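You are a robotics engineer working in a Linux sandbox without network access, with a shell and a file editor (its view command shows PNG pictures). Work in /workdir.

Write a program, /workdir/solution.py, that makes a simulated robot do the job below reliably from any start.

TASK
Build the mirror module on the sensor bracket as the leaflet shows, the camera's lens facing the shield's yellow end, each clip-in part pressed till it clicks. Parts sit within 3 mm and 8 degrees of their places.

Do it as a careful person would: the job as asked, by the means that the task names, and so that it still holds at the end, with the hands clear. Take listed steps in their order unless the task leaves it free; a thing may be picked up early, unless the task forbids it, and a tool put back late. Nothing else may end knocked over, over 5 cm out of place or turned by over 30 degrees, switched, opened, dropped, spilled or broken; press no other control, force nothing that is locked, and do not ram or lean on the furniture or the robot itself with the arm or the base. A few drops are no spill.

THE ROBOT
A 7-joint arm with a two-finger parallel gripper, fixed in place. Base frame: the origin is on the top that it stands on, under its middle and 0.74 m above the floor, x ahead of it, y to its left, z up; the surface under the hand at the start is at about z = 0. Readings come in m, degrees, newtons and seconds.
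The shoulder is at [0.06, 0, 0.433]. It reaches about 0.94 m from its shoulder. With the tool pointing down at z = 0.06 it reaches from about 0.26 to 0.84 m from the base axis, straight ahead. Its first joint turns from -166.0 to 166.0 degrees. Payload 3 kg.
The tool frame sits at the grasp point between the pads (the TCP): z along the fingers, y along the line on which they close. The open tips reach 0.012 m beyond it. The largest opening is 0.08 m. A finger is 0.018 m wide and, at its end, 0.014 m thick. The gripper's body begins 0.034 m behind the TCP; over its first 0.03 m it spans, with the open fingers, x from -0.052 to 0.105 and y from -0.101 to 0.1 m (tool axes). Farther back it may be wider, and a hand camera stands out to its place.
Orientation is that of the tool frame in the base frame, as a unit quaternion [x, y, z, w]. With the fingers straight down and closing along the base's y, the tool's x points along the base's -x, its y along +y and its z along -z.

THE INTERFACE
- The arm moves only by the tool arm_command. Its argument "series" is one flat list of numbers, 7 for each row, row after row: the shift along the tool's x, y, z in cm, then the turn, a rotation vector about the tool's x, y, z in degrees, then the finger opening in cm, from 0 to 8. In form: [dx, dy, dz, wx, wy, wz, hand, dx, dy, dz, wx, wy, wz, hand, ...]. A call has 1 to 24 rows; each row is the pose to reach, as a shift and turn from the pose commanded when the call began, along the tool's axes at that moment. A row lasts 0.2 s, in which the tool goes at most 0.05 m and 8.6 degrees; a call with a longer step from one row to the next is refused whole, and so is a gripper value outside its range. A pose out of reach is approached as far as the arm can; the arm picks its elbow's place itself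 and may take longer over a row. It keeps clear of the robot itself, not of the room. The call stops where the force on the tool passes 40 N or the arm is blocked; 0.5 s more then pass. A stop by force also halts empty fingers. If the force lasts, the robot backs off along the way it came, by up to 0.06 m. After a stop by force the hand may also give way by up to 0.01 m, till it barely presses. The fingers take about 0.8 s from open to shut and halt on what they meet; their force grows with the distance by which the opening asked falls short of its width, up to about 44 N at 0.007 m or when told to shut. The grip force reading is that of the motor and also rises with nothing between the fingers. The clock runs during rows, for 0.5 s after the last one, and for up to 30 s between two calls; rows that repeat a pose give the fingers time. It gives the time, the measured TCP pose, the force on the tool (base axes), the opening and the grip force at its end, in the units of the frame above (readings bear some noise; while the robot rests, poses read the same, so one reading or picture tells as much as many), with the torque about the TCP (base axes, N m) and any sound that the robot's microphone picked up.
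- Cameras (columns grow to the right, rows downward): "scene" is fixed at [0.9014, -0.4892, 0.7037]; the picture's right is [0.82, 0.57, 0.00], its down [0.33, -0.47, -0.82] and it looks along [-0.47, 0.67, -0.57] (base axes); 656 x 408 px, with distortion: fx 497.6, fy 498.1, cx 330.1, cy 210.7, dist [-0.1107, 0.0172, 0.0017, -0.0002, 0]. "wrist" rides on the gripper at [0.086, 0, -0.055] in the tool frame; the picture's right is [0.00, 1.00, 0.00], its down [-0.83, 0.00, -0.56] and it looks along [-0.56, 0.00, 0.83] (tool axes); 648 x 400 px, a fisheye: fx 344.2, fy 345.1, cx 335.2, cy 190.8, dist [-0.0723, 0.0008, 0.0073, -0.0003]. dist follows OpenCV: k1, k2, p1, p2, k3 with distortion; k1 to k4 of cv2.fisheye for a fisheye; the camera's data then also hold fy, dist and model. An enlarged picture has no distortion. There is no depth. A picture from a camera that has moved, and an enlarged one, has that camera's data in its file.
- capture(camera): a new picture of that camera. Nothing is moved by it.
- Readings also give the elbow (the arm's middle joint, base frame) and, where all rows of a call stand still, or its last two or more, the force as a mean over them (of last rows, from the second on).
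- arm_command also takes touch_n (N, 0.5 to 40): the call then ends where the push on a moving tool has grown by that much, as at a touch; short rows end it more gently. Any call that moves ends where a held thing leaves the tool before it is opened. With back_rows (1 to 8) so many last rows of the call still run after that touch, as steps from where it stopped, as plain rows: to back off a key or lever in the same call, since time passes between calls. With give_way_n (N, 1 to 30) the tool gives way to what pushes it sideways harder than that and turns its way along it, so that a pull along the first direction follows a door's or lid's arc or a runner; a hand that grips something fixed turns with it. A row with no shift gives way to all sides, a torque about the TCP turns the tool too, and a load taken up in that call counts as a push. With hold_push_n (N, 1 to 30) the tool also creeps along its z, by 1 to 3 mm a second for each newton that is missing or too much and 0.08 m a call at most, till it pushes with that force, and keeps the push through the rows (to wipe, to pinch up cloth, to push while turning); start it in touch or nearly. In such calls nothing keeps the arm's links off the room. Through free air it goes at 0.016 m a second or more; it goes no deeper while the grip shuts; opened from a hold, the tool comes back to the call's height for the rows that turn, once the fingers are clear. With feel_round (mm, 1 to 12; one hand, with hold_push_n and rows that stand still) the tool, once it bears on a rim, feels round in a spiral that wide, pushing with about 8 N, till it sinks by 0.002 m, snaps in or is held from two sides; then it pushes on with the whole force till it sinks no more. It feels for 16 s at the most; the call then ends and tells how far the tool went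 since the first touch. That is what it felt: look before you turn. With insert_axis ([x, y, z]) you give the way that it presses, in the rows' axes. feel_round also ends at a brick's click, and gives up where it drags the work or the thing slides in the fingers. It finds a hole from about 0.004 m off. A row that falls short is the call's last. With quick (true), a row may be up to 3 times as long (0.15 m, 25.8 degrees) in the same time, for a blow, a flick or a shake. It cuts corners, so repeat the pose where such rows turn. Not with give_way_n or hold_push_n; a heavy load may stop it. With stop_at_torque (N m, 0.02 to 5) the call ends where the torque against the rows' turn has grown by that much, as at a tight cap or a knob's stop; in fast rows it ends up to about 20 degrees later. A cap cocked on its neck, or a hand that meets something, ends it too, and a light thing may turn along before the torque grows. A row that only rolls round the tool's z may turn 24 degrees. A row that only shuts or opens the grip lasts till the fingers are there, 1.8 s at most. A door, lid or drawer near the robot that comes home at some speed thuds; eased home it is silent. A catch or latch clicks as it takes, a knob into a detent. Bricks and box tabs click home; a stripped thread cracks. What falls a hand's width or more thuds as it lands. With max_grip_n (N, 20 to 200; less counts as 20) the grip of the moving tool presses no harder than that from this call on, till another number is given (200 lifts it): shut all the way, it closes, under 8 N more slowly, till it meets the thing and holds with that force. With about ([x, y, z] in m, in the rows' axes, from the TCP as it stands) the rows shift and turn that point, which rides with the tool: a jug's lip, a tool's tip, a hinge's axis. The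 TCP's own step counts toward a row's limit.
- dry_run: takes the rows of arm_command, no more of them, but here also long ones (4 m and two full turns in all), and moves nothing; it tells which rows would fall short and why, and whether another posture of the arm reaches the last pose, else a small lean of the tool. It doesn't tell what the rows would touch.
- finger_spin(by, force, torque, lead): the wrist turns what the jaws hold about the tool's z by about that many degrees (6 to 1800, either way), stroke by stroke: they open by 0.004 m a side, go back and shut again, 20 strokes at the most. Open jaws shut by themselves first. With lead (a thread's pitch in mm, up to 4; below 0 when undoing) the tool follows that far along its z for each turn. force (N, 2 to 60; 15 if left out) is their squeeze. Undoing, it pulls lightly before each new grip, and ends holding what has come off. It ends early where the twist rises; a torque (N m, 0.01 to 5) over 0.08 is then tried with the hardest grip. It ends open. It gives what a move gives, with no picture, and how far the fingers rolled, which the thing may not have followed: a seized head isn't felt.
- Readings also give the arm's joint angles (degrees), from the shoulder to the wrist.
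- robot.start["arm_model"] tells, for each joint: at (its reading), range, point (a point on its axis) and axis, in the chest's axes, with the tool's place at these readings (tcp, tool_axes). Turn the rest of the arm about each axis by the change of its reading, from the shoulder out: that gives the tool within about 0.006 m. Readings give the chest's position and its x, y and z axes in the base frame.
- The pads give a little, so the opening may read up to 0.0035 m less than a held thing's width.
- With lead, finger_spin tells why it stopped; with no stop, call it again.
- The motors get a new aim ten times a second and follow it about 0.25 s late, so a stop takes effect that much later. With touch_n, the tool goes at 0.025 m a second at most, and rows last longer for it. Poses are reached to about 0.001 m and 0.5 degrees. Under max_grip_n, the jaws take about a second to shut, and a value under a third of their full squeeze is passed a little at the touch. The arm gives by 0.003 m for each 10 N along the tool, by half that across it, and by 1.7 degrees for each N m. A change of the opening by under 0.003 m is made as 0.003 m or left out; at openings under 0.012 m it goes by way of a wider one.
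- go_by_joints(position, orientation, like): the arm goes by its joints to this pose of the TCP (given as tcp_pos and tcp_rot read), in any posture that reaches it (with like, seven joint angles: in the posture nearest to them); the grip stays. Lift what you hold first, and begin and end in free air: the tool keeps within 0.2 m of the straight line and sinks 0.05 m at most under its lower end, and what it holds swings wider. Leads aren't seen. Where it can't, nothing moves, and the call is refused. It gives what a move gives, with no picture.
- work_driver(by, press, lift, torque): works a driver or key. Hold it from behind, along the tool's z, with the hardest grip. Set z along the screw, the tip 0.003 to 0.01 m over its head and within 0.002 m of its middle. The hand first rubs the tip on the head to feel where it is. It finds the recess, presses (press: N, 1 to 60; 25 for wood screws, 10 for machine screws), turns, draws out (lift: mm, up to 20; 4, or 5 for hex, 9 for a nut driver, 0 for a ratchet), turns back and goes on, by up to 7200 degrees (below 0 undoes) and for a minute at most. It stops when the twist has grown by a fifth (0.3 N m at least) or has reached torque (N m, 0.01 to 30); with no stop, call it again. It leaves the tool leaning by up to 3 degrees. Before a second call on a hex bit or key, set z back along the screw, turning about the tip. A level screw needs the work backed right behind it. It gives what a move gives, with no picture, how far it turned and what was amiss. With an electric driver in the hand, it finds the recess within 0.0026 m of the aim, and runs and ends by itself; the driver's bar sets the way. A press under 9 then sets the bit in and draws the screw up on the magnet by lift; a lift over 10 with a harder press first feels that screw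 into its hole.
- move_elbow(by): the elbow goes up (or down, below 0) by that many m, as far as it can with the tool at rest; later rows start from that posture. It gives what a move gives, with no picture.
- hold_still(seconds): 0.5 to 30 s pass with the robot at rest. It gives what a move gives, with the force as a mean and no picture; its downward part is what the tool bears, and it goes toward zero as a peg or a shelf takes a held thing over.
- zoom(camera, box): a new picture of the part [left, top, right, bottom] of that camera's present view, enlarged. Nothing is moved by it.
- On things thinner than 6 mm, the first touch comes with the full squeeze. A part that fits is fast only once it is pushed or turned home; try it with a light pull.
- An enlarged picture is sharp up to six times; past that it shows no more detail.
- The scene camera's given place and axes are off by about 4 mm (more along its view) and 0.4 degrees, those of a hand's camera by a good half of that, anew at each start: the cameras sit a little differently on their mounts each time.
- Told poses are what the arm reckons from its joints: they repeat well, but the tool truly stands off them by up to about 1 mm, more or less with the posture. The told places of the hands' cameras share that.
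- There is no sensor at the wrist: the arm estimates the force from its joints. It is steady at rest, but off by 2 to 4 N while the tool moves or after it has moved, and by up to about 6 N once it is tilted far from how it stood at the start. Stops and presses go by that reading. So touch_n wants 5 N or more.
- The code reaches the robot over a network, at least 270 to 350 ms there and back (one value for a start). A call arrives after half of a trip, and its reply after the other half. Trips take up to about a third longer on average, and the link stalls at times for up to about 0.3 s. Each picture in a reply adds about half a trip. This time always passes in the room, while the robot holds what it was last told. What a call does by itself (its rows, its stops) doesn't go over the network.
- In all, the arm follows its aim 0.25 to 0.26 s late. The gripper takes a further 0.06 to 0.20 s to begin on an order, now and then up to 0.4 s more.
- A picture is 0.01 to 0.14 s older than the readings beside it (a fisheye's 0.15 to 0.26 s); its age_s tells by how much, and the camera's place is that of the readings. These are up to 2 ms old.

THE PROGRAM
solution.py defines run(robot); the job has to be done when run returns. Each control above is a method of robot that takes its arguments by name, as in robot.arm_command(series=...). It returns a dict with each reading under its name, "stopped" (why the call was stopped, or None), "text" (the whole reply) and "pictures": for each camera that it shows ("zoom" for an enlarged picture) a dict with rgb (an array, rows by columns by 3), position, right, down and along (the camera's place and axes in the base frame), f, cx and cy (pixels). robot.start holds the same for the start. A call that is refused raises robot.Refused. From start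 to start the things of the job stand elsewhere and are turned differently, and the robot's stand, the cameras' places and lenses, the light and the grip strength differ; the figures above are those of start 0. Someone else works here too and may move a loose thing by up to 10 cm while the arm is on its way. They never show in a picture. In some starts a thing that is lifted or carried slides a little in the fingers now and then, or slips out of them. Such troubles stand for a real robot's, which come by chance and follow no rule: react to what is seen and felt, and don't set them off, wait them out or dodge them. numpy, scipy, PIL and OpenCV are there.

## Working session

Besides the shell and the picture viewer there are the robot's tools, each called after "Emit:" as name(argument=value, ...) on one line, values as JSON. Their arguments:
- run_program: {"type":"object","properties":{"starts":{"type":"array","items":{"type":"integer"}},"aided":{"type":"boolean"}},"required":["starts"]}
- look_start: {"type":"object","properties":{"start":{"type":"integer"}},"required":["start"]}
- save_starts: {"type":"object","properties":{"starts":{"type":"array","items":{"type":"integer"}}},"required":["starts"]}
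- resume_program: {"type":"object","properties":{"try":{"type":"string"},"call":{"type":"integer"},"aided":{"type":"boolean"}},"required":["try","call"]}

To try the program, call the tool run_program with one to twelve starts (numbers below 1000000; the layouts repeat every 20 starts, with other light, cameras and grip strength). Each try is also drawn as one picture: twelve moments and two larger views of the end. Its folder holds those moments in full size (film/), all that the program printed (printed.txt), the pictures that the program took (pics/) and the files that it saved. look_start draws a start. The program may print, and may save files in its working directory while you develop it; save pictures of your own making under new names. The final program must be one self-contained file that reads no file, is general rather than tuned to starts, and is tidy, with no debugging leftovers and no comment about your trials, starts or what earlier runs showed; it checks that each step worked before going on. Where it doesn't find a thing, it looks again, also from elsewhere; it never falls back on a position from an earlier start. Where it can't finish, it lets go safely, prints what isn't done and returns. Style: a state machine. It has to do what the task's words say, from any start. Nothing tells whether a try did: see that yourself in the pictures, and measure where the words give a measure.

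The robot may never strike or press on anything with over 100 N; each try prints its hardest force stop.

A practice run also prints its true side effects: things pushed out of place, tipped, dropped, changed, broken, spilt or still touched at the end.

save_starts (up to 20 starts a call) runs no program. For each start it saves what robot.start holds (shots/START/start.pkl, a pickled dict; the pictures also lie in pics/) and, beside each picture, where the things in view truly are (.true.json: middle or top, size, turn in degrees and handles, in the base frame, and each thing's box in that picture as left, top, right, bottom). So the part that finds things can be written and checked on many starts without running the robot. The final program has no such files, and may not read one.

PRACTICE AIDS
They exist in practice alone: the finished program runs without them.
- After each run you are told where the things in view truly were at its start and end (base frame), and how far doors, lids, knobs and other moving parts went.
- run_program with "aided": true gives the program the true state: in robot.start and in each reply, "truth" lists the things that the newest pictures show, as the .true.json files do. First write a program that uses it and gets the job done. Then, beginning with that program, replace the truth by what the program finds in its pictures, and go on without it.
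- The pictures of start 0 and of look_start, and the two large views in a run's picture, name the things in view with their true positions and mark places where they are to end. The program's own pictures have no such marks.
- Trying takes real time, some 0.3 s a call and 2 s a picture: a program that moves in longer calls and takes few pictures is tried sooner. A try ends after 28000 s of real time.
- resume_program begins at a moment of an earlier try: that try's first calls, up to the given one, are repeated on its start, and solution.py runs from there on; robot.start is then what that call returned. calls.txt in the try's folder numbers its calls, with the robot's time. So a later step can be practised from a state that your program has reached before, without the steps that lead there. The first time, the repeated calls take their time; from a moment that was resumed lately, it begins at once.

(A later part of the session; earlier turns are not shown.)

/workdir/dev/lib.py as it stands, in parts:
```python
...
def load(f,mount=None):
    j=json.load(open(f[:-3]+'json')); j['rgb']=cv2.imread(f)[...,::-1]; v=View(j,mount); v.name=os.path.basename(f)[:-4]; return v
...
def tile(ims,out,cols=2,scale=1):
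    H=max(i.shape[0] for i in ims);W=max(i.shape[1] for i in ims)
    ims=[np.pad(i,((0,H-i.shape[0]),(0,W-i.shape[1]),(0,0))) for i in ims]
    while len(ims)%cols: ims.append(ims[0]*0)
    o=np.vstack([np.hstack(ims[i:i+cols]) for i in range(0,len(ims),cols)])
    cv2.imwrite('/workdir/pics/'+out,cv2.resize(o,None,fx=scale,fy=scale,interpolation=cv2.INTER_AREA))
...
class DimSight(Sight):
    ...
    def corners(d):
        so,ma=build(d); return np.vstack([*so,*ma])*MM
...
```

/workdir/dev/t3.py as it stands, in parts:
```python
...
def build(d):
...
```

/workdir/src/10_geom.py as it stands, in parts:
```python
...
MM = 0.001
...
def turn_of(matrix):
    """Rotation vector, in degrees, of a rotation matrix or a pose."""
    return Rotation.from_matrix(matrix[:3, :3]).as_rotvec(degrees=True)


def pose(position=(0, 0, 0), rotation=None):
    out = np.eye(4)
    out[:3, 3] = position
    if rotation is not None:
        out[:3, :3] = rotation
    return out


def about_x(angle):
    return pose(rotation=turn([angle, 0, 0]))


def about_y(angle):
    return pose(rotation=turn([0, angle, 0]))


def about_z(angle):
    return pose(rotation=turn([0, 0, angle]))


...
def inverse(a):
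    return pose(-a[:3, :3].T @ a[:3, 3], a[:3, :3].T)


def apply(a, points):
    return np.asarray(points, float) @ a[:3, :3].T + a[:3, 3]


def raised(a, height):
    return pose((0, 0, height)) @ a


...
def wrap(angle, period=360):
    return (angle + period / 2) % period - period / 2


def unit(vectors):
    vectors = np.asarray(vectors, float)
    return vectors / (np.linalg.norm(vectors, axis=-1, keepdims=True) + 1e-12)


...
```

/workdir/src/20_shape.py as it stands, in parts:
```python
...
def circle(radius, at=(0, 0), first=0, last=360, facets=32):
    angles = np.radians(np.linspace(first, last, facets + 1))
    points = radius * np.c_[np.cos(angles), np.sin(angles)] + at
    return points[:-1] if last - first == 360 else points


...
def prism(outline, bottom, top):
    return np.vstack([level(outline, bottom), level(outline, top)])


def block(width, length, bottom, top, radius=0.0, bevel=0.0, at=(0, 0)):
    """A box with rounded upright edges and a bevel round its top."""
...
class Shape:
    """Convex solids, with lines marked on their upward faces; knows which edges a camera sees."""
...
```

View /workdir/pics/a.png

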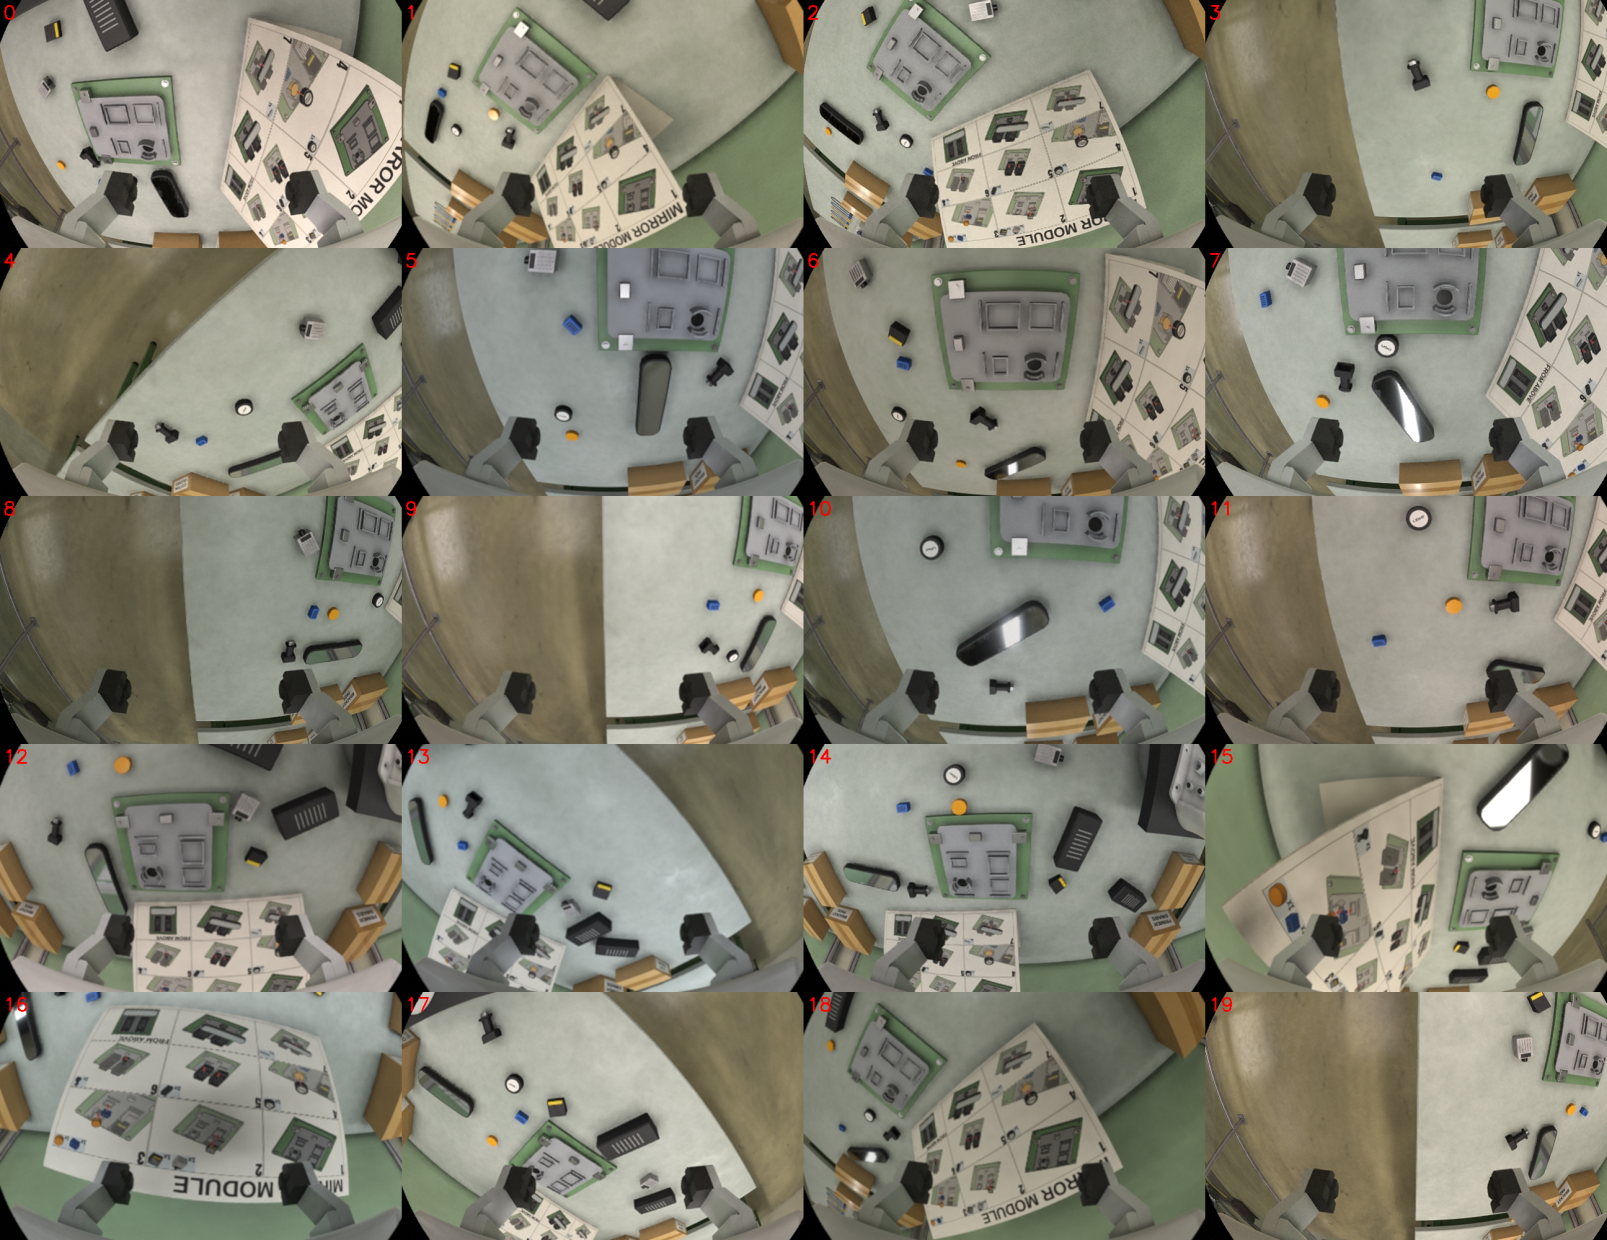

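View /workdir/pics/b.png

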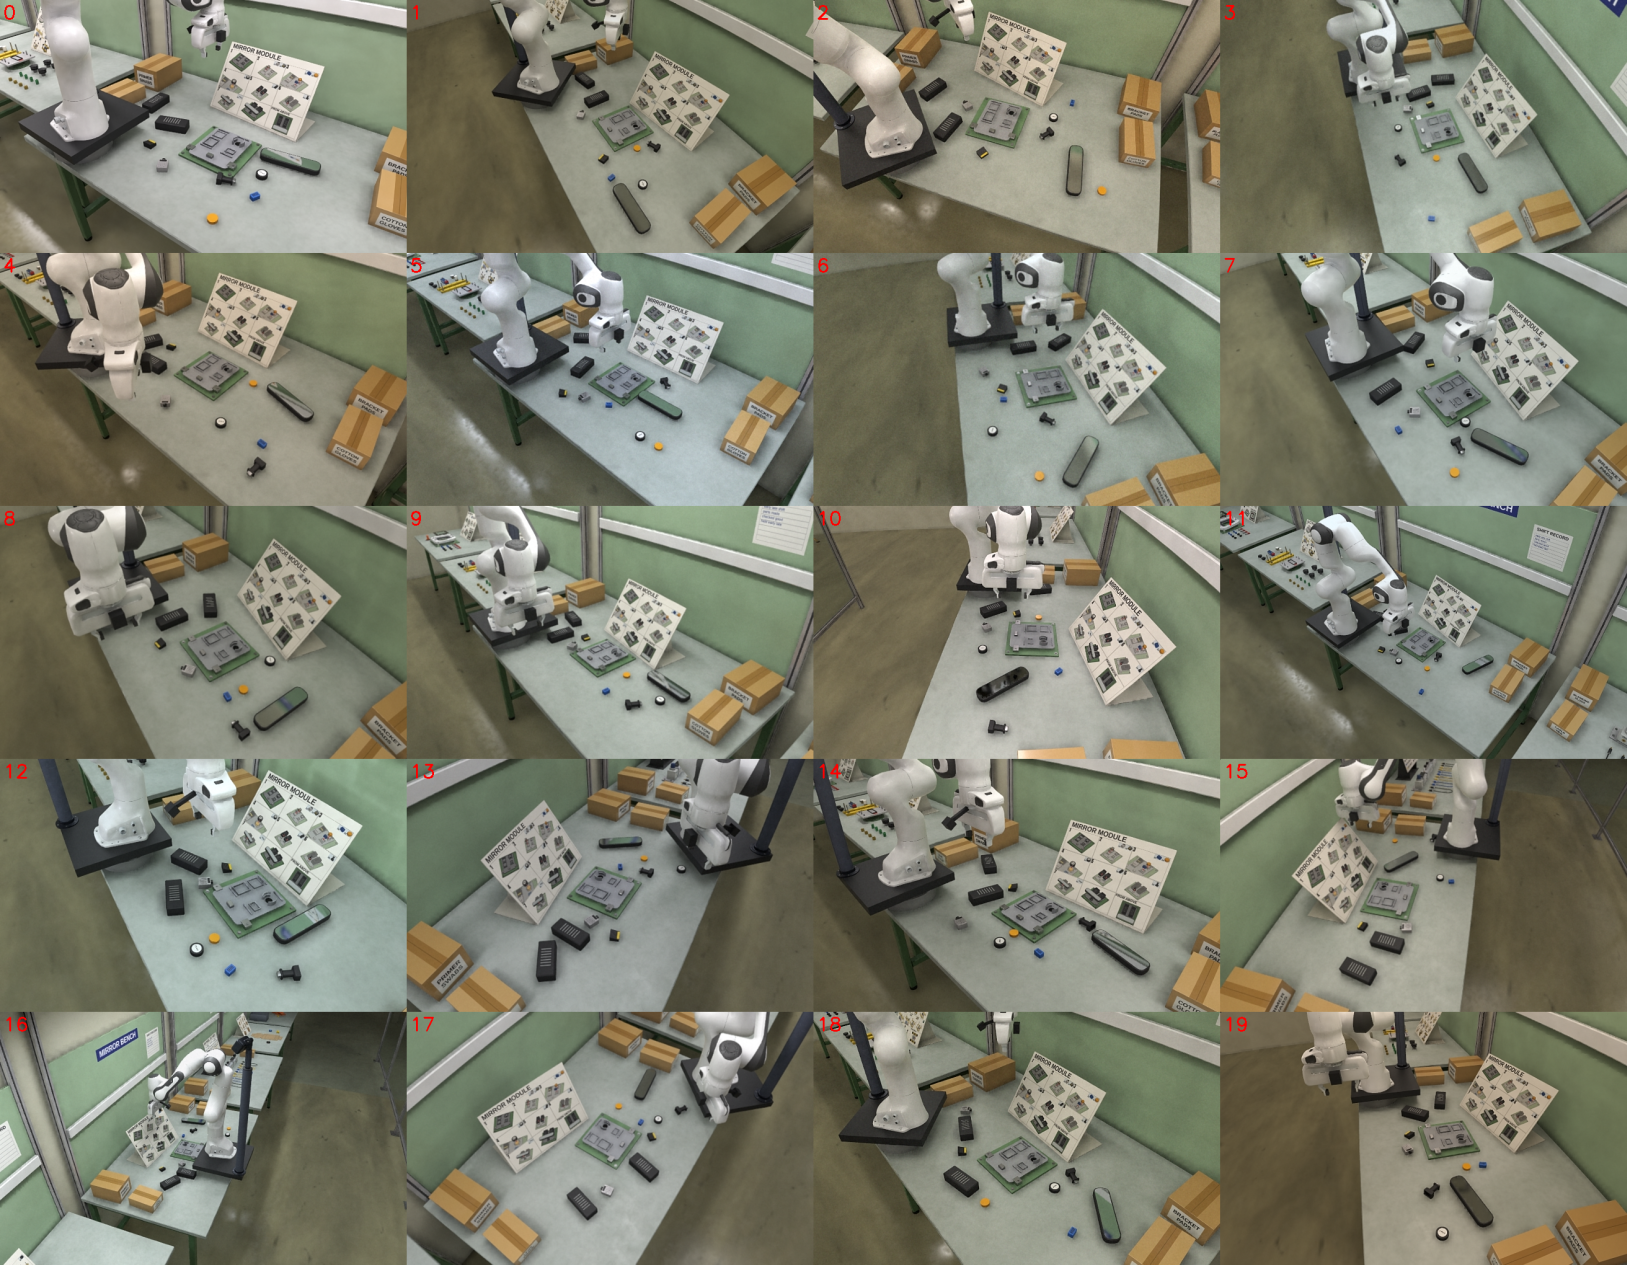

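```bash
cd /workdir && cat > src/50_arm.py <<'EOF'


# ----------------------------------------------------------------------------------- kinematics

DOWN = np.diag([-1.0, 1.0, -1.0, 1.0])          # the tool pointing down, closing along y


class Kinematics:
    """The arm's model, for many postures at once."""

    def __init__(self, start):
        model = start["arm_model"]
        chest = pose(start["chest position"], np.transpose(start["chest axes"]))
        self.at = np.array(model["at"], float)
        self.low, self.high = np.array(model["range"], float).T + [[2.5], [-2.5]]
        self.pivots = apply(chest, model["point"])
        self.axes = unit(model["axis"]) @ chest[:3, :3].T
        self.tool = chest @ pose(model["tcp"], Rotation.from_matrix(np.transpose(model["tool_axes"])).as_matrix())
        self.shoulder = self.pivots[1]
        self.crosses = np.cross(np.eye(3), self.axes[:, None])

    def forward(self, joints):
        """Poses of the tool, and the places and directions of the joints' axes."""
        angles = np.radians(joints - self.at)[:, :, None, None]
        turns = np.eye(3) + np.sin(angles) * self.crosses + (1 - np.cos(angles)) * (self.crosses @ self.crosses)
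        rotation, shift = np.eye(3)[None], np.zeros((len(joints), 3))
        pivots, axes = [], []
        for k in range(7):
            pivots.append(rotation @ self.pivots[k] + shift)
            rotation = rotation @ turns[:, k]
            shift = pivots[k] - rotation @ self.pivots[k]
            axes.append(rotation @ self.axes[k])
        return poses(shift, rotation) @ self.tool, np.stack(pivots, axis=1), np.stack(axes, axis=1)

    def plain_postures(self, tools, swivel=0):
        """First guesses, with the elbow up or swung aside by `swivel`."""
        wrist = tools[:, :3, 3] - 0.21 * tools[:, :3, 2] - self.shoulder
        bearing = np.degrees(np.arctan2(wrist[:, 1], wrist[:, 0]))
        lean = np.interp(np.hypot(wrist[:, 0], wrist[:, 1]), [0.2, 0.75], [-10, 60])
        bend = np.interp(lean, [-10, 60], [165, 60])
        roll = wrap(bearing - np.degrees(np.arctan2(-tools[:, 0, 1], tools[:, 1, 1])) + 45) - 45
        zero = np.zeros(len(tools))
        guess = np.c_[bearing - swivel, lean + abs(swivel) / 2, zero + swivel, bend, zero, 180 - lean - bend, roll]
        return np.clip(guess, self.low, self.high)

    def solve(self, tools, guess, rounds=24):
        """Joint angles near `guess` that put the tool at these poses, and which of them do."""
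        joints = np.array(np.broadcast_to(guess, (len(tools), 7)), float)
        busy, done = np.arange(len(tools)), np.zeros(len(tools), bool)
        for _ in range(rounds):
            now, pivots, axes = self.forward(joints[busy])
            swing = Rotation.from_matrix(tools[busy, :3, :3] @ now[:, :3, :3].transpose(0, 2, 1)).as_rotvec()
            miss = np.c_[tools[busy, :3, 3] - now[:, :3, 3], 0.2 * swing]
            done[busy] = np.linalg.norm(miss, axis=1) < 0.3 * MM
            left = ~done[busy]
            if not left.any():
                break
            rates = np.concatenate([np.cross(axes, now[:, None, :3, 3] - pivots), 0.2 * axes], axis=2)[left]
            busy, miss = busy[left], miss[left, :, None]
            room = np.minimum(joints[busy] - self.low, self.high - joints[busy])
            outward = (rates @ miss)[..., 0] * (joints[busy] - (self.low + self.high) / 2) > 0
            weighted = rates * np.where(outward, np.clip(room / 25, 0.001, 1), 1)[..., None]
            damping = (1e-5 + 0.1 * np.sum(miss**2, axis=1, keepdims=True)) * np.eye(6)
            step = weighted @ np.linalg.solve(rates.transpose(0, 2, 1) @ weighted + damping, miss)
            joints[busy] = np.clip(joints[busy] + np.degrees(step[..., 0]), self.low, self.high)
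        return joints, done

    def strain(self, joints):
        """Grows as joints near their limits and as the elbow leaves its plain place."""
        room = np.minimum(joints - self.low, self.high - joints)
        stretch = np.maximum(50 - joints[:, 3], 0) / 15
        return np.sum(np.maximum(1 - room / 15, 0)**2, axis=1) + stretch**2 + (joints[:, 2] / 90)**2
EOF
python3 - <<'EOF'
import re
p='/workdir/src/10_geom.py'
s=open(p).read()
s=s.replace('''def about_x(angle):''','''def poses(positions, rotations=np.eye(3)):
    out = np.tile(np.eye(4), (len(positions), 1, 1))
    out[:, :3, 3], out[:, :3, :3] = positions, rotations
    return out


def about_x(angle):''',1)
s=s.replace('''def apply(a, points):
    return np.asarray(points, float) @ a[:3, :3].T + a[:3, 3]
''','''def apply(a, points):
    """Points moved by a pose; with many poses, one set of points for each."""
    if a.ndim == 3:
        return np.asarray(points, float) @ a[:, :3, :3].transpose(0, 2, 1) + a[:, None, :3, 3]
    return np.asarray(points, float) @ a[:3, :3].T + a[:3, 3]
''',1)
open(p,'w').write(s)
EOF
cat > dev/t11.py <<'EOF'
exec(open('/workdir/dev/lib.py').read())
import time
d=pickle.load(open('/workdir/shots/0/start.pkl','rb')); K=Kinematics(d)
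for s in (3,9,12):
    e=pickle.load(open(f'/workdir/shots/{s}/start.pkl','rb'))
    T,pv,ax=K.forward(np.array([e['joint angles']])); print(T[0,:3,3]-e['tcp_pos'])
rng=np.random.default_rng(0)
for z in (0.02,0.09):
  for lean in (0,15,30,45,-20):
    rs=np.arange(0.08,0.95,0.005)
    T=np.array([pose((0.06+r,0,z))@about_y(-lean)@DOWN for r in rs])
    out=[]
    for sw in (0,70):
        t=time.time(); q,ok=K.solve(T,K.plain_postures(T,sw)); out.append((rs[ok].min().round(3),rs[ok].max().round(3),int(ok.sum()),round(time.time()-t,3)))
    print(z,lean,out,q[ok][0].round(),q[ok][-1].round())
EOF
python3 dev/t11.py
cat > dev/build.sh <<'EOF'
#!/bin/bash
# build.sh [extra file]: src/*.py (+ an experiment that redefines run) -> solution.py
cd /workdir && cat src/*.py $1 > solution.py && python3 -m py_compile solution.py && wc -l solution.py
EOF
chmod +x dev/build.sh
cat > dev/x1.py <<'EOF'


def run(robot):
    import time
    st=robot.start; T0=pose(st['tcp_pos'],Rotation.from_quat(st['tcp_rot']).as_matrix())
    for T in [pose((.4,0,.05))@DOWN, pose((.2087,.1465,.0185))@about_z(90)@DOWN, pose((.2087,.1465,.0185))@DOWN,pose((.205,0,.09))@DOWN,pose((.205,0,.09))@about_z(90)@DOWN,pose((.87,0,.02))@DOWN,pose((.3,-.3,.05))@about_z(180)@DOWN,pose((0,-.3,.05))@about_z(135)@DOWN]:
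        D=inverse(T0)@T
        r=robot.dry_run(series=[float(x) for x in (*D[:3,3]*100,*turn_of(D),5)])
        print({k:v for k,v in r.items() if k not in ('pictures',)})
EOF
dev/build.sh dev/x1.py
```

```text
[ 0. -0.  0.]
[-0.     0.001  0.   ]
[ 0. -0.  0.]
0.02 0 [(np.float64(0.245), np.float64(0.775), 107, 0.018), (np.float64(0.245), np.float64(0.775), 107, 0.018)] [  3.  45.  -3. 166.  -5. -30.   5.] [-13.  93.  41.  32. -47.  63.  10.]
0.02 15 [(np.float64(0.405), np.float64(0.815), 83, 0.02), (np.float64(0.405), np.float64(0.815), 83, 0.02)] [  8.  47.  -9. 148. -12. -30.  13.] [-14.  96.  41.  33. -52.  46.  13.]
0.02 30 [(np.float64(0.57), np.float64(0.84), 55, 0.021), (np.float64(0.08), np.float64(0.84), 60, 0.022)] [ 122.   60.   -6.  167. -144.   38.  -89.] [-11.  96.  27.  34. -42.  25.  14.]
0.02 45 [(np.float64(0.08), np.float64(0.84), 34, 0.026), (np.float64(0.08), np.float64(0.84), 40, 0.026)] [ 145.   64.   -8.  162. -115.   22.  -97.] [ -3.  94.   2.  42. -17.  -2.  13.]
0.02 -20 [(np.float64(0.095), np.float64(0.705), 123, 0.015), (np.float64(0.095), np.float64(0.705), 123, 0.016)] [ 22.  55. -25. 171. -46. -30.  41.] [-13.  93.  43.  30. -45.  85.   9.]
0.09 0 [(np.float64(0.23), np.float64(0.79), 113, 0.016), (np.float64(0.125), np.float64(0.79), 133, 0.014)] [ -54.   26.   23.  172. -148.   19.  116.] [-16.  87.  47.  37. -52.  68.  12.]
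0.09 15 [(np.float64(0.355), np.float64(0.835), 97, 0.016), (np.float64(0.355), np.float64(0.835), 97, 0.017)] [  2.  31.  -2. 163.  -2. -30.   2.] [-14.  89.  42.  35. -51.  51.  12.]
0.09 30 [(np.float64(0.535), np.float64(0.865), 67, 0.023), (np.float64(0.535), np.float64(0.865), 67, 0.022)] [  3.  43.  -3. 138.  -4. -30.   5.] [-14.  93.  41.  33. -55.  33.  15.]
0.09 45 [(np.float64(0.1), np.float64(0.88), 47, 0.024), (np.float64(0.1), np.float64(0.88), 47, 0.024)] [ 162.   55.  -17.  171. -126.   11.  -84.] [ -2.  96.   6.  27. -11.  12.   4.]
0.09 -20 [(np.float64(0.08), np.float64(0.72), 122, 0.015), (np.float64(0.08), np.float64(0.72), 124, 0.016)] [ -14.   28.  -13.  171. -114.    3.   88.] [-14.  89.  50.  30. -51.  92.  10.]
611 solution.py
```

Emit:
run_program(starts=[0], aided=true)

```text
start 0: the program ran to its end; ended at 3 s after 8 calls; force stops 0; side effects: none; picture: runs/009_start0/film.png
truly, at the start (base frame, m): sensor lens middle [0.592, -0.004, 0.006], turned 158.0 degrees; glare shield middle [0.208, 0.146, 0.011], turned -179.0 degrees; lane camera middle [0.329, 0.084, 0.011], turned 33.0 degrees; light sensor middle [0.623, 0.239, 0.008], turned -10.0 degrees; humidity sensor middle [0.65, 0.139, 0.009], turned -119.0 degrees; sensor cover middle [0.198, 0.287, 0.018], turned -71.0 degrees; sensor cover middle [0.024, 0.38, 0.018], turned 3.0 degrees; mirror stem middle [0.542, 0.148, 0.012], turned 114.0 degrees; mirror head middle [0.675, 0.349, 0.013], turned -170.0 degrees; leaflet middle [0.442, 0.594, 0.133], turned -4.0 degrees
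truly, at the end (base frame, m): sensor lens middle [0.592, -0.004, 0.006], turned 158.0 degrees; glare shield middle [0.208, 0.146, 0.011], turned -179.0 degrees; lane camera middle [0.329, 0.084, 0.011], turned 33.0 degrees; light sensor middle [0.623, 0.239, 0.008], turned -10.0 degrees; humidity sensor middle [0.65, 0.139, 0.009], turned -119.0 degrees; sensor cover middle [0.198, 0.287, 0.018], turned -71.0 degrees; sensor cover middle [0.024, 0.38, 0.018], turned 3.0 degrees; mirror stem middle [0.542, 0.148, 0.012], turned 114.0 degrees; mirror head middle [0.675, 0.349, 0.013], turned -170.0 degrees; leaflet middle [0.442, 0.594, 0.133], turned -4.0 degrees
op_z': [0.0, 0.017]}, {'name': 'sensor cover', 'centre': [0.198, 0.287, 0.018], 'size': [0.056, 0.13, 0.036], 'yaw': -71.0, 'tilt': 0, 'foot_top_z': [0.0, 0.036]}, {'name': 'sensor cover', 'centre': [0.024, 0.38, 0.018], 'size': [0.056, 0.13, 0.036], 'yaw': 3.0, 'tilt': 0, 'foot_top_z': [0.0, 0.036]}, {'name': 'mirror stem', 'centre': [0.542, 0.148, 0.012], 'size': [0.034, 0.026, 0.061], 'yaw': 114.0, 'tilt': 93, 'foot_top_z': [-0.002, 0.026]}, {'name': 'mirror head', 'centre': [0.675, 0.349, 0.013], 'size': [0.21, 0.056, 0.026], 'yaw': -170.0, 'tilt': 0, 'foot_top_z': [0.0, 0.026]}, {'name': 'leaflet', 'centre': [0.442, 0.594, 0.133], 'size': [0.42, 0.193, 0.265], 'yaw': -4.0, 'tilt': 0, 'foot_top_z': [0.0, 0.265]}]}
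{'stopped': None, 'text': "would fall short: row 1 (row 1: the arm would meet the robot's body; short by 0.597 m and 96.0 degrees; another posture of the arm reaches the last pose)", 'would fall short': "row 1 (row 1: the arm would meet the robot's body; short by 0.597 m and 96.0 degrees; another posture of the arm reaches the last pose)", 'truth': [{'name': 'sensor lens', 'centre': [0.592, -0.004, 0.006], 'size': [0.032, 0.032, 0.012], 'yaw': 158.0, 'tilt': 0, 'foot_top_z': [0.0, 0.012]}, {'name': 'glare shield', 'centre': [0.208, 0.146, 0.011], 'size': [0.036, 0.032, 0.022], 'yaw': -179.0, 'tilt': 0, 'foot_top_z': [0.0, 0.022]}, {'name': 'lane camera', 'centre': [0.329, 0.084, 0.011], 'size': [0.036, 0.05, 0.022], 'yaw': 33.0, 'tilt': 0, 'foot_top_z': [0.0, 0.022]}, {'name': 'light sensor', 'centre': [0.623, 0.239, 0.008], 'size': [0.04, 0.04, 0.016], 'yaw': -10.0, 'tilt': 0, 'foot_top_z': [0.0, 0.016]}, {'name': 'humidity sensor', 'centre': [0.65, 0.139, 0.009], 'size': [0.028, 0.018, 0.017], 'yaw': -119.0, 'tilt': 0, 'foot_top_z': [0.0, 0.017]}, {'name': 'sensor cover', 'centre': [0.198, 0.287, 0.018], 'size': [0.056, 0.13, 0.036], 'yaw': -71.0, 'tilt': 0, 'foot_top_z': [0.0, 0.036]}, {'name': 'sensor cover', 'centre': [0.024, 0.38, 0.018], 'size': [0.056, 0.13, 0.036], 'yaw': 3.0, 'tilt': 0, 'foot_top_z': [0.0, 0.036]}, {'name': 'mirror stem', 'centre': [0.542, 0.148, 0.012], 'size': [0.034, 0.026, 0.061], 'yaw': 114.0, 'tilt': 93, 'foot_top_z': [-0.002, 0.026]}, {'name': 'mirror head', 'centre': [0.675, 0.349, 0.013], 'size': [0.21, 0.056, 0.026], 'yaw': -170.0, 'tilt': 0, 'foot_top_z': [0.0, 0.026]}, {'name': 'leaflet', 'centre': [0.442, 0.594, 0.133], 'size': [0.42, 0.193, 0.265], 'yaw': -4.0, 'tilt': 0, 'foot_top_z': [0.0, 0.265]}]}
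```

```bash
cd /workdir && cut -d"'" -f6- runs/009_start0/printed.txt | cut -c1-10 >/dev/null; python3 - <<'EOF'
import re
for l in open('/workdir/runs/009_start0/printed.txt'):
    print(l.split("'would fall short'")[0].split("'truth'")[0][:400])
EOF
```

```text
{'stopped': None, 'text': 'every row is in reach', 'every row is in reach': '', 
{'stopped': None, 'text': "would fall short: row 1 (row 1: the arm would meet the robot's body; short by 0.078 m and 17.0 degrees; no clear posture reaches the last pose from here)", 
{'stopped': None, 'text': "would fall short: row 1 (row 1: the arm would meet the robot's body; short by 0.056 m and 0.0 degrees; no clear posture reaches the last pose from here; it does with the tool turned by [0.0, 30.0, 0.0] degrees about the base axes)", 
{'stopped': None, 'text': 'would fall short: row 1 (row 1: joint 4 at its end (1 is at the shoulder); short by 0.194 m and 0.0 degrees; no clear posture reaches the last pose from here)', 
{'stopped': None, 'text': 'would fall short: row 1 (row 1: joint 4 at its end (1 is at the shoulder); short by 0.193 m and 35.0 degrees; no clear posture reaches the last pose from here)', 
{'stopped': None, 'text': 'would fall short: row 1 (row 1: the arm is stretched; short by 0.039 m and 0.0 degrees; no clear posture reaches the last pose from here)', 
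{'stopped': None, 'text': "would fall short: row 1 (row 1: the arm would meet the robot's body; short by 0.438 m and 99.0 degrees; another posture of the arm reaches the last pose)", 
{'stopped': None, 'text': "would fall short: row 1 (row 1: the arm would meet the robot's body; short by 0.597 m and 96.0 degrees; another posture of the arm reaches the last pose)", 
```

```bash
cd /workdir && cat > src/55_room.py <<'EOF'


# ----------------------------------------------------------------------- keeping clear of things

def lattice(low, high, step):
    """Points, about `step` apart, on the faces of a box given by two corners."""
    counts = [int(np.ceil(abs(b - a) / step)) + 1 for a, b in zip(low, high)]
    cells = np.array(list(np.ndindex(*counts)))
    cells = cells[np.any((cells == 0) | (cells == np.array(counts) - 1), axis=1)]
    return low + np.subtract(high, low) * cells / np.maximum(np.array(counts) - 1, 1)


PALM = MM * np.vstack([
    lattice((-21, -102, -35), (21, 102, -63), 15), lattice((-31, -102, -72), (31, 102, -106), 21),
    lattice((-53, -20, -46), (-28, 20, -82), 14), lattice((-44, -44, -112), (44, 88, -150), 33),
    apply(pose((95.5, 0, -66.5)) @ about_y(-34), lattice((-13, -13, -12), (13, 13, 12), 13)),
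    apply(pose((58, 0, -84)) @ about_y(-23), lattice((-28, -9, -9), (28, 9, 9), 19))])
FINGER = MM * np.vstack([lattice((-9, 0, -6), (9, 14, 12), 4.7), lattice((-9, 5, -14), (9, 19, -14), 7),
                         lattice((-9, 9, -23), (9, 23, -32), 9)])
NEAR = 0.03                 # clearances beyond this all count the same


def fingers(opening):
    one = FINGER + [0, opening / 2, 0]
    return np.vstack([one, one * [1, -1, 1]])


def solid(*bodies):
    """A shape that only serves to keep clear of."""
    return Shape(bodies, step=50)


STAND = solid(block(346, 347, 70, 100, at=(-27, 38.5)), prism(circle(140, facets=12), 0, 70),
              block(226, 190, 100, 240, 60, at=(19, 0)), prism(circle(35, (-160, 170), facets=8), 100, 1400))
COLUMN = solid(prism(circle(70, (60, 0), facets=12), 240, 520))
WALL = solid(block(4000, 200, 0, 2000, at=(0, 530)))


def distance_to(shape, where, points, radii):
    """How far balls stay from a shape; no more than NEAR is told."""
    local, out = apply(inverse(where), points), np.full(len(points), NEAR)
    reach = (radii + NEAR)[:, None]
    index = np.flatnonzero(np.all((local > shape.low - reach) & (local < shape.high + reach), axis=1))
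    for body, planes in zip(shape.solids, shape.planes):
        if len(index):
            boxed = np.linalg.norm(np.maximum(np.maximum(body.min(0) - local[index], local[index] - body.max(0)), 0), axis=1)
            close = boxed - radii[index] < out[index]
            near = index[close]
            flat = np.max(local[near] @ planes[:, :3].T + planes[:, 3], axis=1)
            out[near] = np.minimum(out[near], np.where(flat > 0, np.maximum(flat, boxed[close]), flat) - radii[near])
    return out
EOF
cat > dev/x2.py <<'EOF'


def run(robot):
    import pickle, re
    K=Kinematics(robot.start); out=[]
    for x,y,z,az,dirv in [(.33,0,.02,0,(-1,0,0)),(.33,.15,.02,0,(-1,0,0)),(.33,0,.08,0,(-1,0,0)),(.06,-.33,.02,-90,(0,1,0)),(.06,.40,.02,90,(0,-1,0)),(.33,0,.15,0,(-1,0,0))]:
        for lean in (5,20,35,45):
            for yaw in (0,90,-90,180):
                T=pose((x,y,z+.03))@about_z(az)@about_y(lean)@about_z(yaw)@DOWN
                q,ok=K.solve(T[None],K.plain_postures(T[None]))
                if not ok[0]: print('noik',x,y,z,lean,yaw); continue
                if yaw==0:
                    U=raised(pose((x,y,z))@about_z(az)@about_y(lean)@DOWN,.2 if lean==5 else .16)
                    for V in ([pose((0,0,.4))@about_z(az)@pose((.35,0,0))@DOWN] if lean==5 else [])+[U]:
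                        qq,_=K.solve(V[None],K.plain_postures(V[None]))
                        r=robot.go_by_joints(position=V[:3,3].tolist(),orientation=Rotation.from_matrix(V[:3,:3]).as_quat().tolist(),like=qq[0].tolist())
                    print(np.round(qq[0]),r['joint angles'],r['t'],r['stopped'])
                    T0=pose(r['tcp_pos'],Rotation.from_quat(r['tcp_rot']).as_matrix())
                A=raised(T,-.03); Bp=pose(np.array(dirv)*.25)@A
                rows=[]
                mid=[raised(pose((x,y,z))@about_z(az)@about_y(lean)@about_z(90)@DOWN,.05)] if yaw==180 else []
                for X in mid+[T,A,Bp]:
                    D=inverse(T0)@X; rows+=[*D[:3,3]*100,*turn_of(D),5]
                t=robot.dry_run(series=[float(v) for v in rows])['text']
                out.append((x,y,z,az,lean,yaw,A,Bp,t,len(rows)//7))
    pickle.dump(out,open('probe.pk','wb'))
EOF
dev/build.sh dev/x2.py
```

```text
679 solution.py
```

Emit:
run_program(starts=[5], aided=true)

```text
start 5: the program ran to its end; ended at 93 s after 120 calls; force stops 0; side effects: none; picture: runs/010_start5/film.png
truly, at the start (base frame, m): sensor lens middle [0.789, 0.088, 0.006], turned 39.0 degrees; glare shield middle [0.302, 0.036, 0.011], turned 133.0 degrees; lane camera middle [0.39, 0.081, 0.011], turned 170.0 degrees; light sensor middle [0.707, 0.08, 0.008], turned 72.0 degrees; humidity sensor middle [0.501, 0.122, 0.009], turned 40.0 degrees; sensor cover middle [0.232, 0.221, 0.018], turned 13.0 degrees; sensor cover middle [0.053, 0.412, 0.018], turned 131.0 degrees; mirror stem middle [0.6, 0.401, 0.012], turned 59.0 degrees; mirror head middle [0.662, 0.266, 0.013], turned -178.0 degrees; leaflet middle [0.49, 0.597, 0.133], turned 3.0 degrees
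truly, at the end (base frame, m): sensor lens middle [0.789, 0.088, 0.006], turned 39.0 degrees; glare shield middle [0.302, 0.036, 0.011], turned 133.0 degrees; lane camera middle [0.39, 0.081, 0.011], turned 170.0 degrees; light sensor middle [0.707, 0.08, 0.008], turned 72.0 degrees; humidity sensor middle [0.501, 0.122, 0.009], turned 40.0 degrees; sensor cover middle [0.232, 0.221, 0.018], turned 13.0 degrees; sensor cover middle [0.053, 0.412, 0.018], turned 131.0 degrees; mirror stem middle [0.6, 0.401, 0.012], turned 59.0 degrees; mirror head middle [0.662, 0.266, 0.013], turned -178.0 degrees
[-55. -38.  73. 172.  59.  45. -39.] [-52.7, -35.3, 70.4, 171.9, 55.7, 42.6, -36.9] 5.3 None
[  0.  -2.   0. 166.   0.  36.   0.] [-3.6, -1.7, 3.8, 165.9, 0.2, 35.7, -0.1] 9.7 None
[  0.   6.   0. 155.   0.  53.   0.] [-3.8, 6.3, 3.6, 155.2, -0.5, 53.5, 0.3] 12.6 None
[  0.  13.   0. 148.   0.  64.   0.] [-0.3, 12.5, 0.2, 148.2, 0.0, 64.2, -0.2] 15.3 None
[ 29. -11.   0. 170.   6.  26.  24.] [27.8, -11.7, 1.1, 169.9, 6.1, 26.1, 23.5] 21.6 None
[ 23.   3.   3. 160.  15.  36.  13.] [28.2, 2.5, -1.6, 159.9, 15.0, 36.8, 12.9] 24.5 None
[ 18.  10.   4. 150.  15.  54.  10.] [18.8, 9.7, 4.0, 150.0, 15.4, 53.9, 10.1] 27.4 None
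[ 16.  16.   5. 143.  15.  65.   9.] [17.6, 15.3, 3.6, 143.5, 15.2, 64.8, 9.3] 30.2 None
[ 43. -47. -54. 172. -45.  57.  32.] [40.1, -45.1, -51.1, 172.0, -42.5, 54.6, 30.0] 37.1 None
[  0. -15.   0. 166.   0.  49.   0.] [0.3, -15.0, -0.3, 165.8, -0.1, 49.2, 0.2] 41.1 None
[  0.  -5.   0. 155.   0.  64.   0.] [0.4, -4.8, -0.4, 155.5, -0.1, 64.0, 0.2] 44.0 None
[  0.   3.   0. 149.   0.  74.   0.] [0.4, 2.5, -0.4, 148.6, 0.1, 73.7, -0.1] 46.6 None
[-90.  -8.   0. 166.   0.  27.   0.] [-88.9, -8.0, -1.2, 165.7, -0.9, 27.1, 1.0] 53.8 None
[-90.   6.   0. 155.   0.  39.   0.] [-88.1, 5.6, -1.9, 155.0, 0.5, 39.3, -0.4] 56.7 None
[-90.  13.   0. 144.   0.  58.   0.] [-87.6, 13.1, -2.3, 144.1, 0.6, 57.9, -0.5] 59.7 None
[-90.  19.   0. 137.   0.  69.   0.] [-87.4, 19.3, -2.6, 136.5, 0.8, 69.4, -0.7] 62.4 None
[ 90.   2.   0. 153.   0.  30.   0.] [89.6, 1.8, 0.3, 153.1, 0.0, 29.9, -0.3] 72.1 None
[ 90.  14.   0. 142.   0.  44.   0.] [89.1, 13.7, 0.9, 142.0, -0.3, 44.2, 0.0] 74.9 None
[ 90.  21.   0. 130.   0.  63.   0.] [88.6, 21.1, 1.3, 130.4, -0.4, 63.5, 0.0] 77.9 None
[ 90.  27.   0. 122.   0.  76.   0.] [92.1, 27.2, -2.1, 122.3, 0.8, 75.6, -0.8] 80.6 None
noik 0.33 0 0.15 5 0
noik 0.33 0 0.15 5 90
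noik 0.33 0 0.15 5 -90
noik 0.33 0 0.15 5 180
[  0. -27.   0. 163.   0.  64.   0.] [0.1, -26.7, 0.0, 162.5, 0.0, 64.3, 0.3] 85.8 None
[  0. -15.   0. 153.   0.  77.   0.] [0.1, -15.0, -0.2, 152.9, 0.0, 77.1, 0.1] 88.5 None
[  0.  -7.   0. 147.   0.  85.   0.] [0.1, -7.2, -0.2, 146.7, 0.1, 85.7, 0.0] 91.2 None
```

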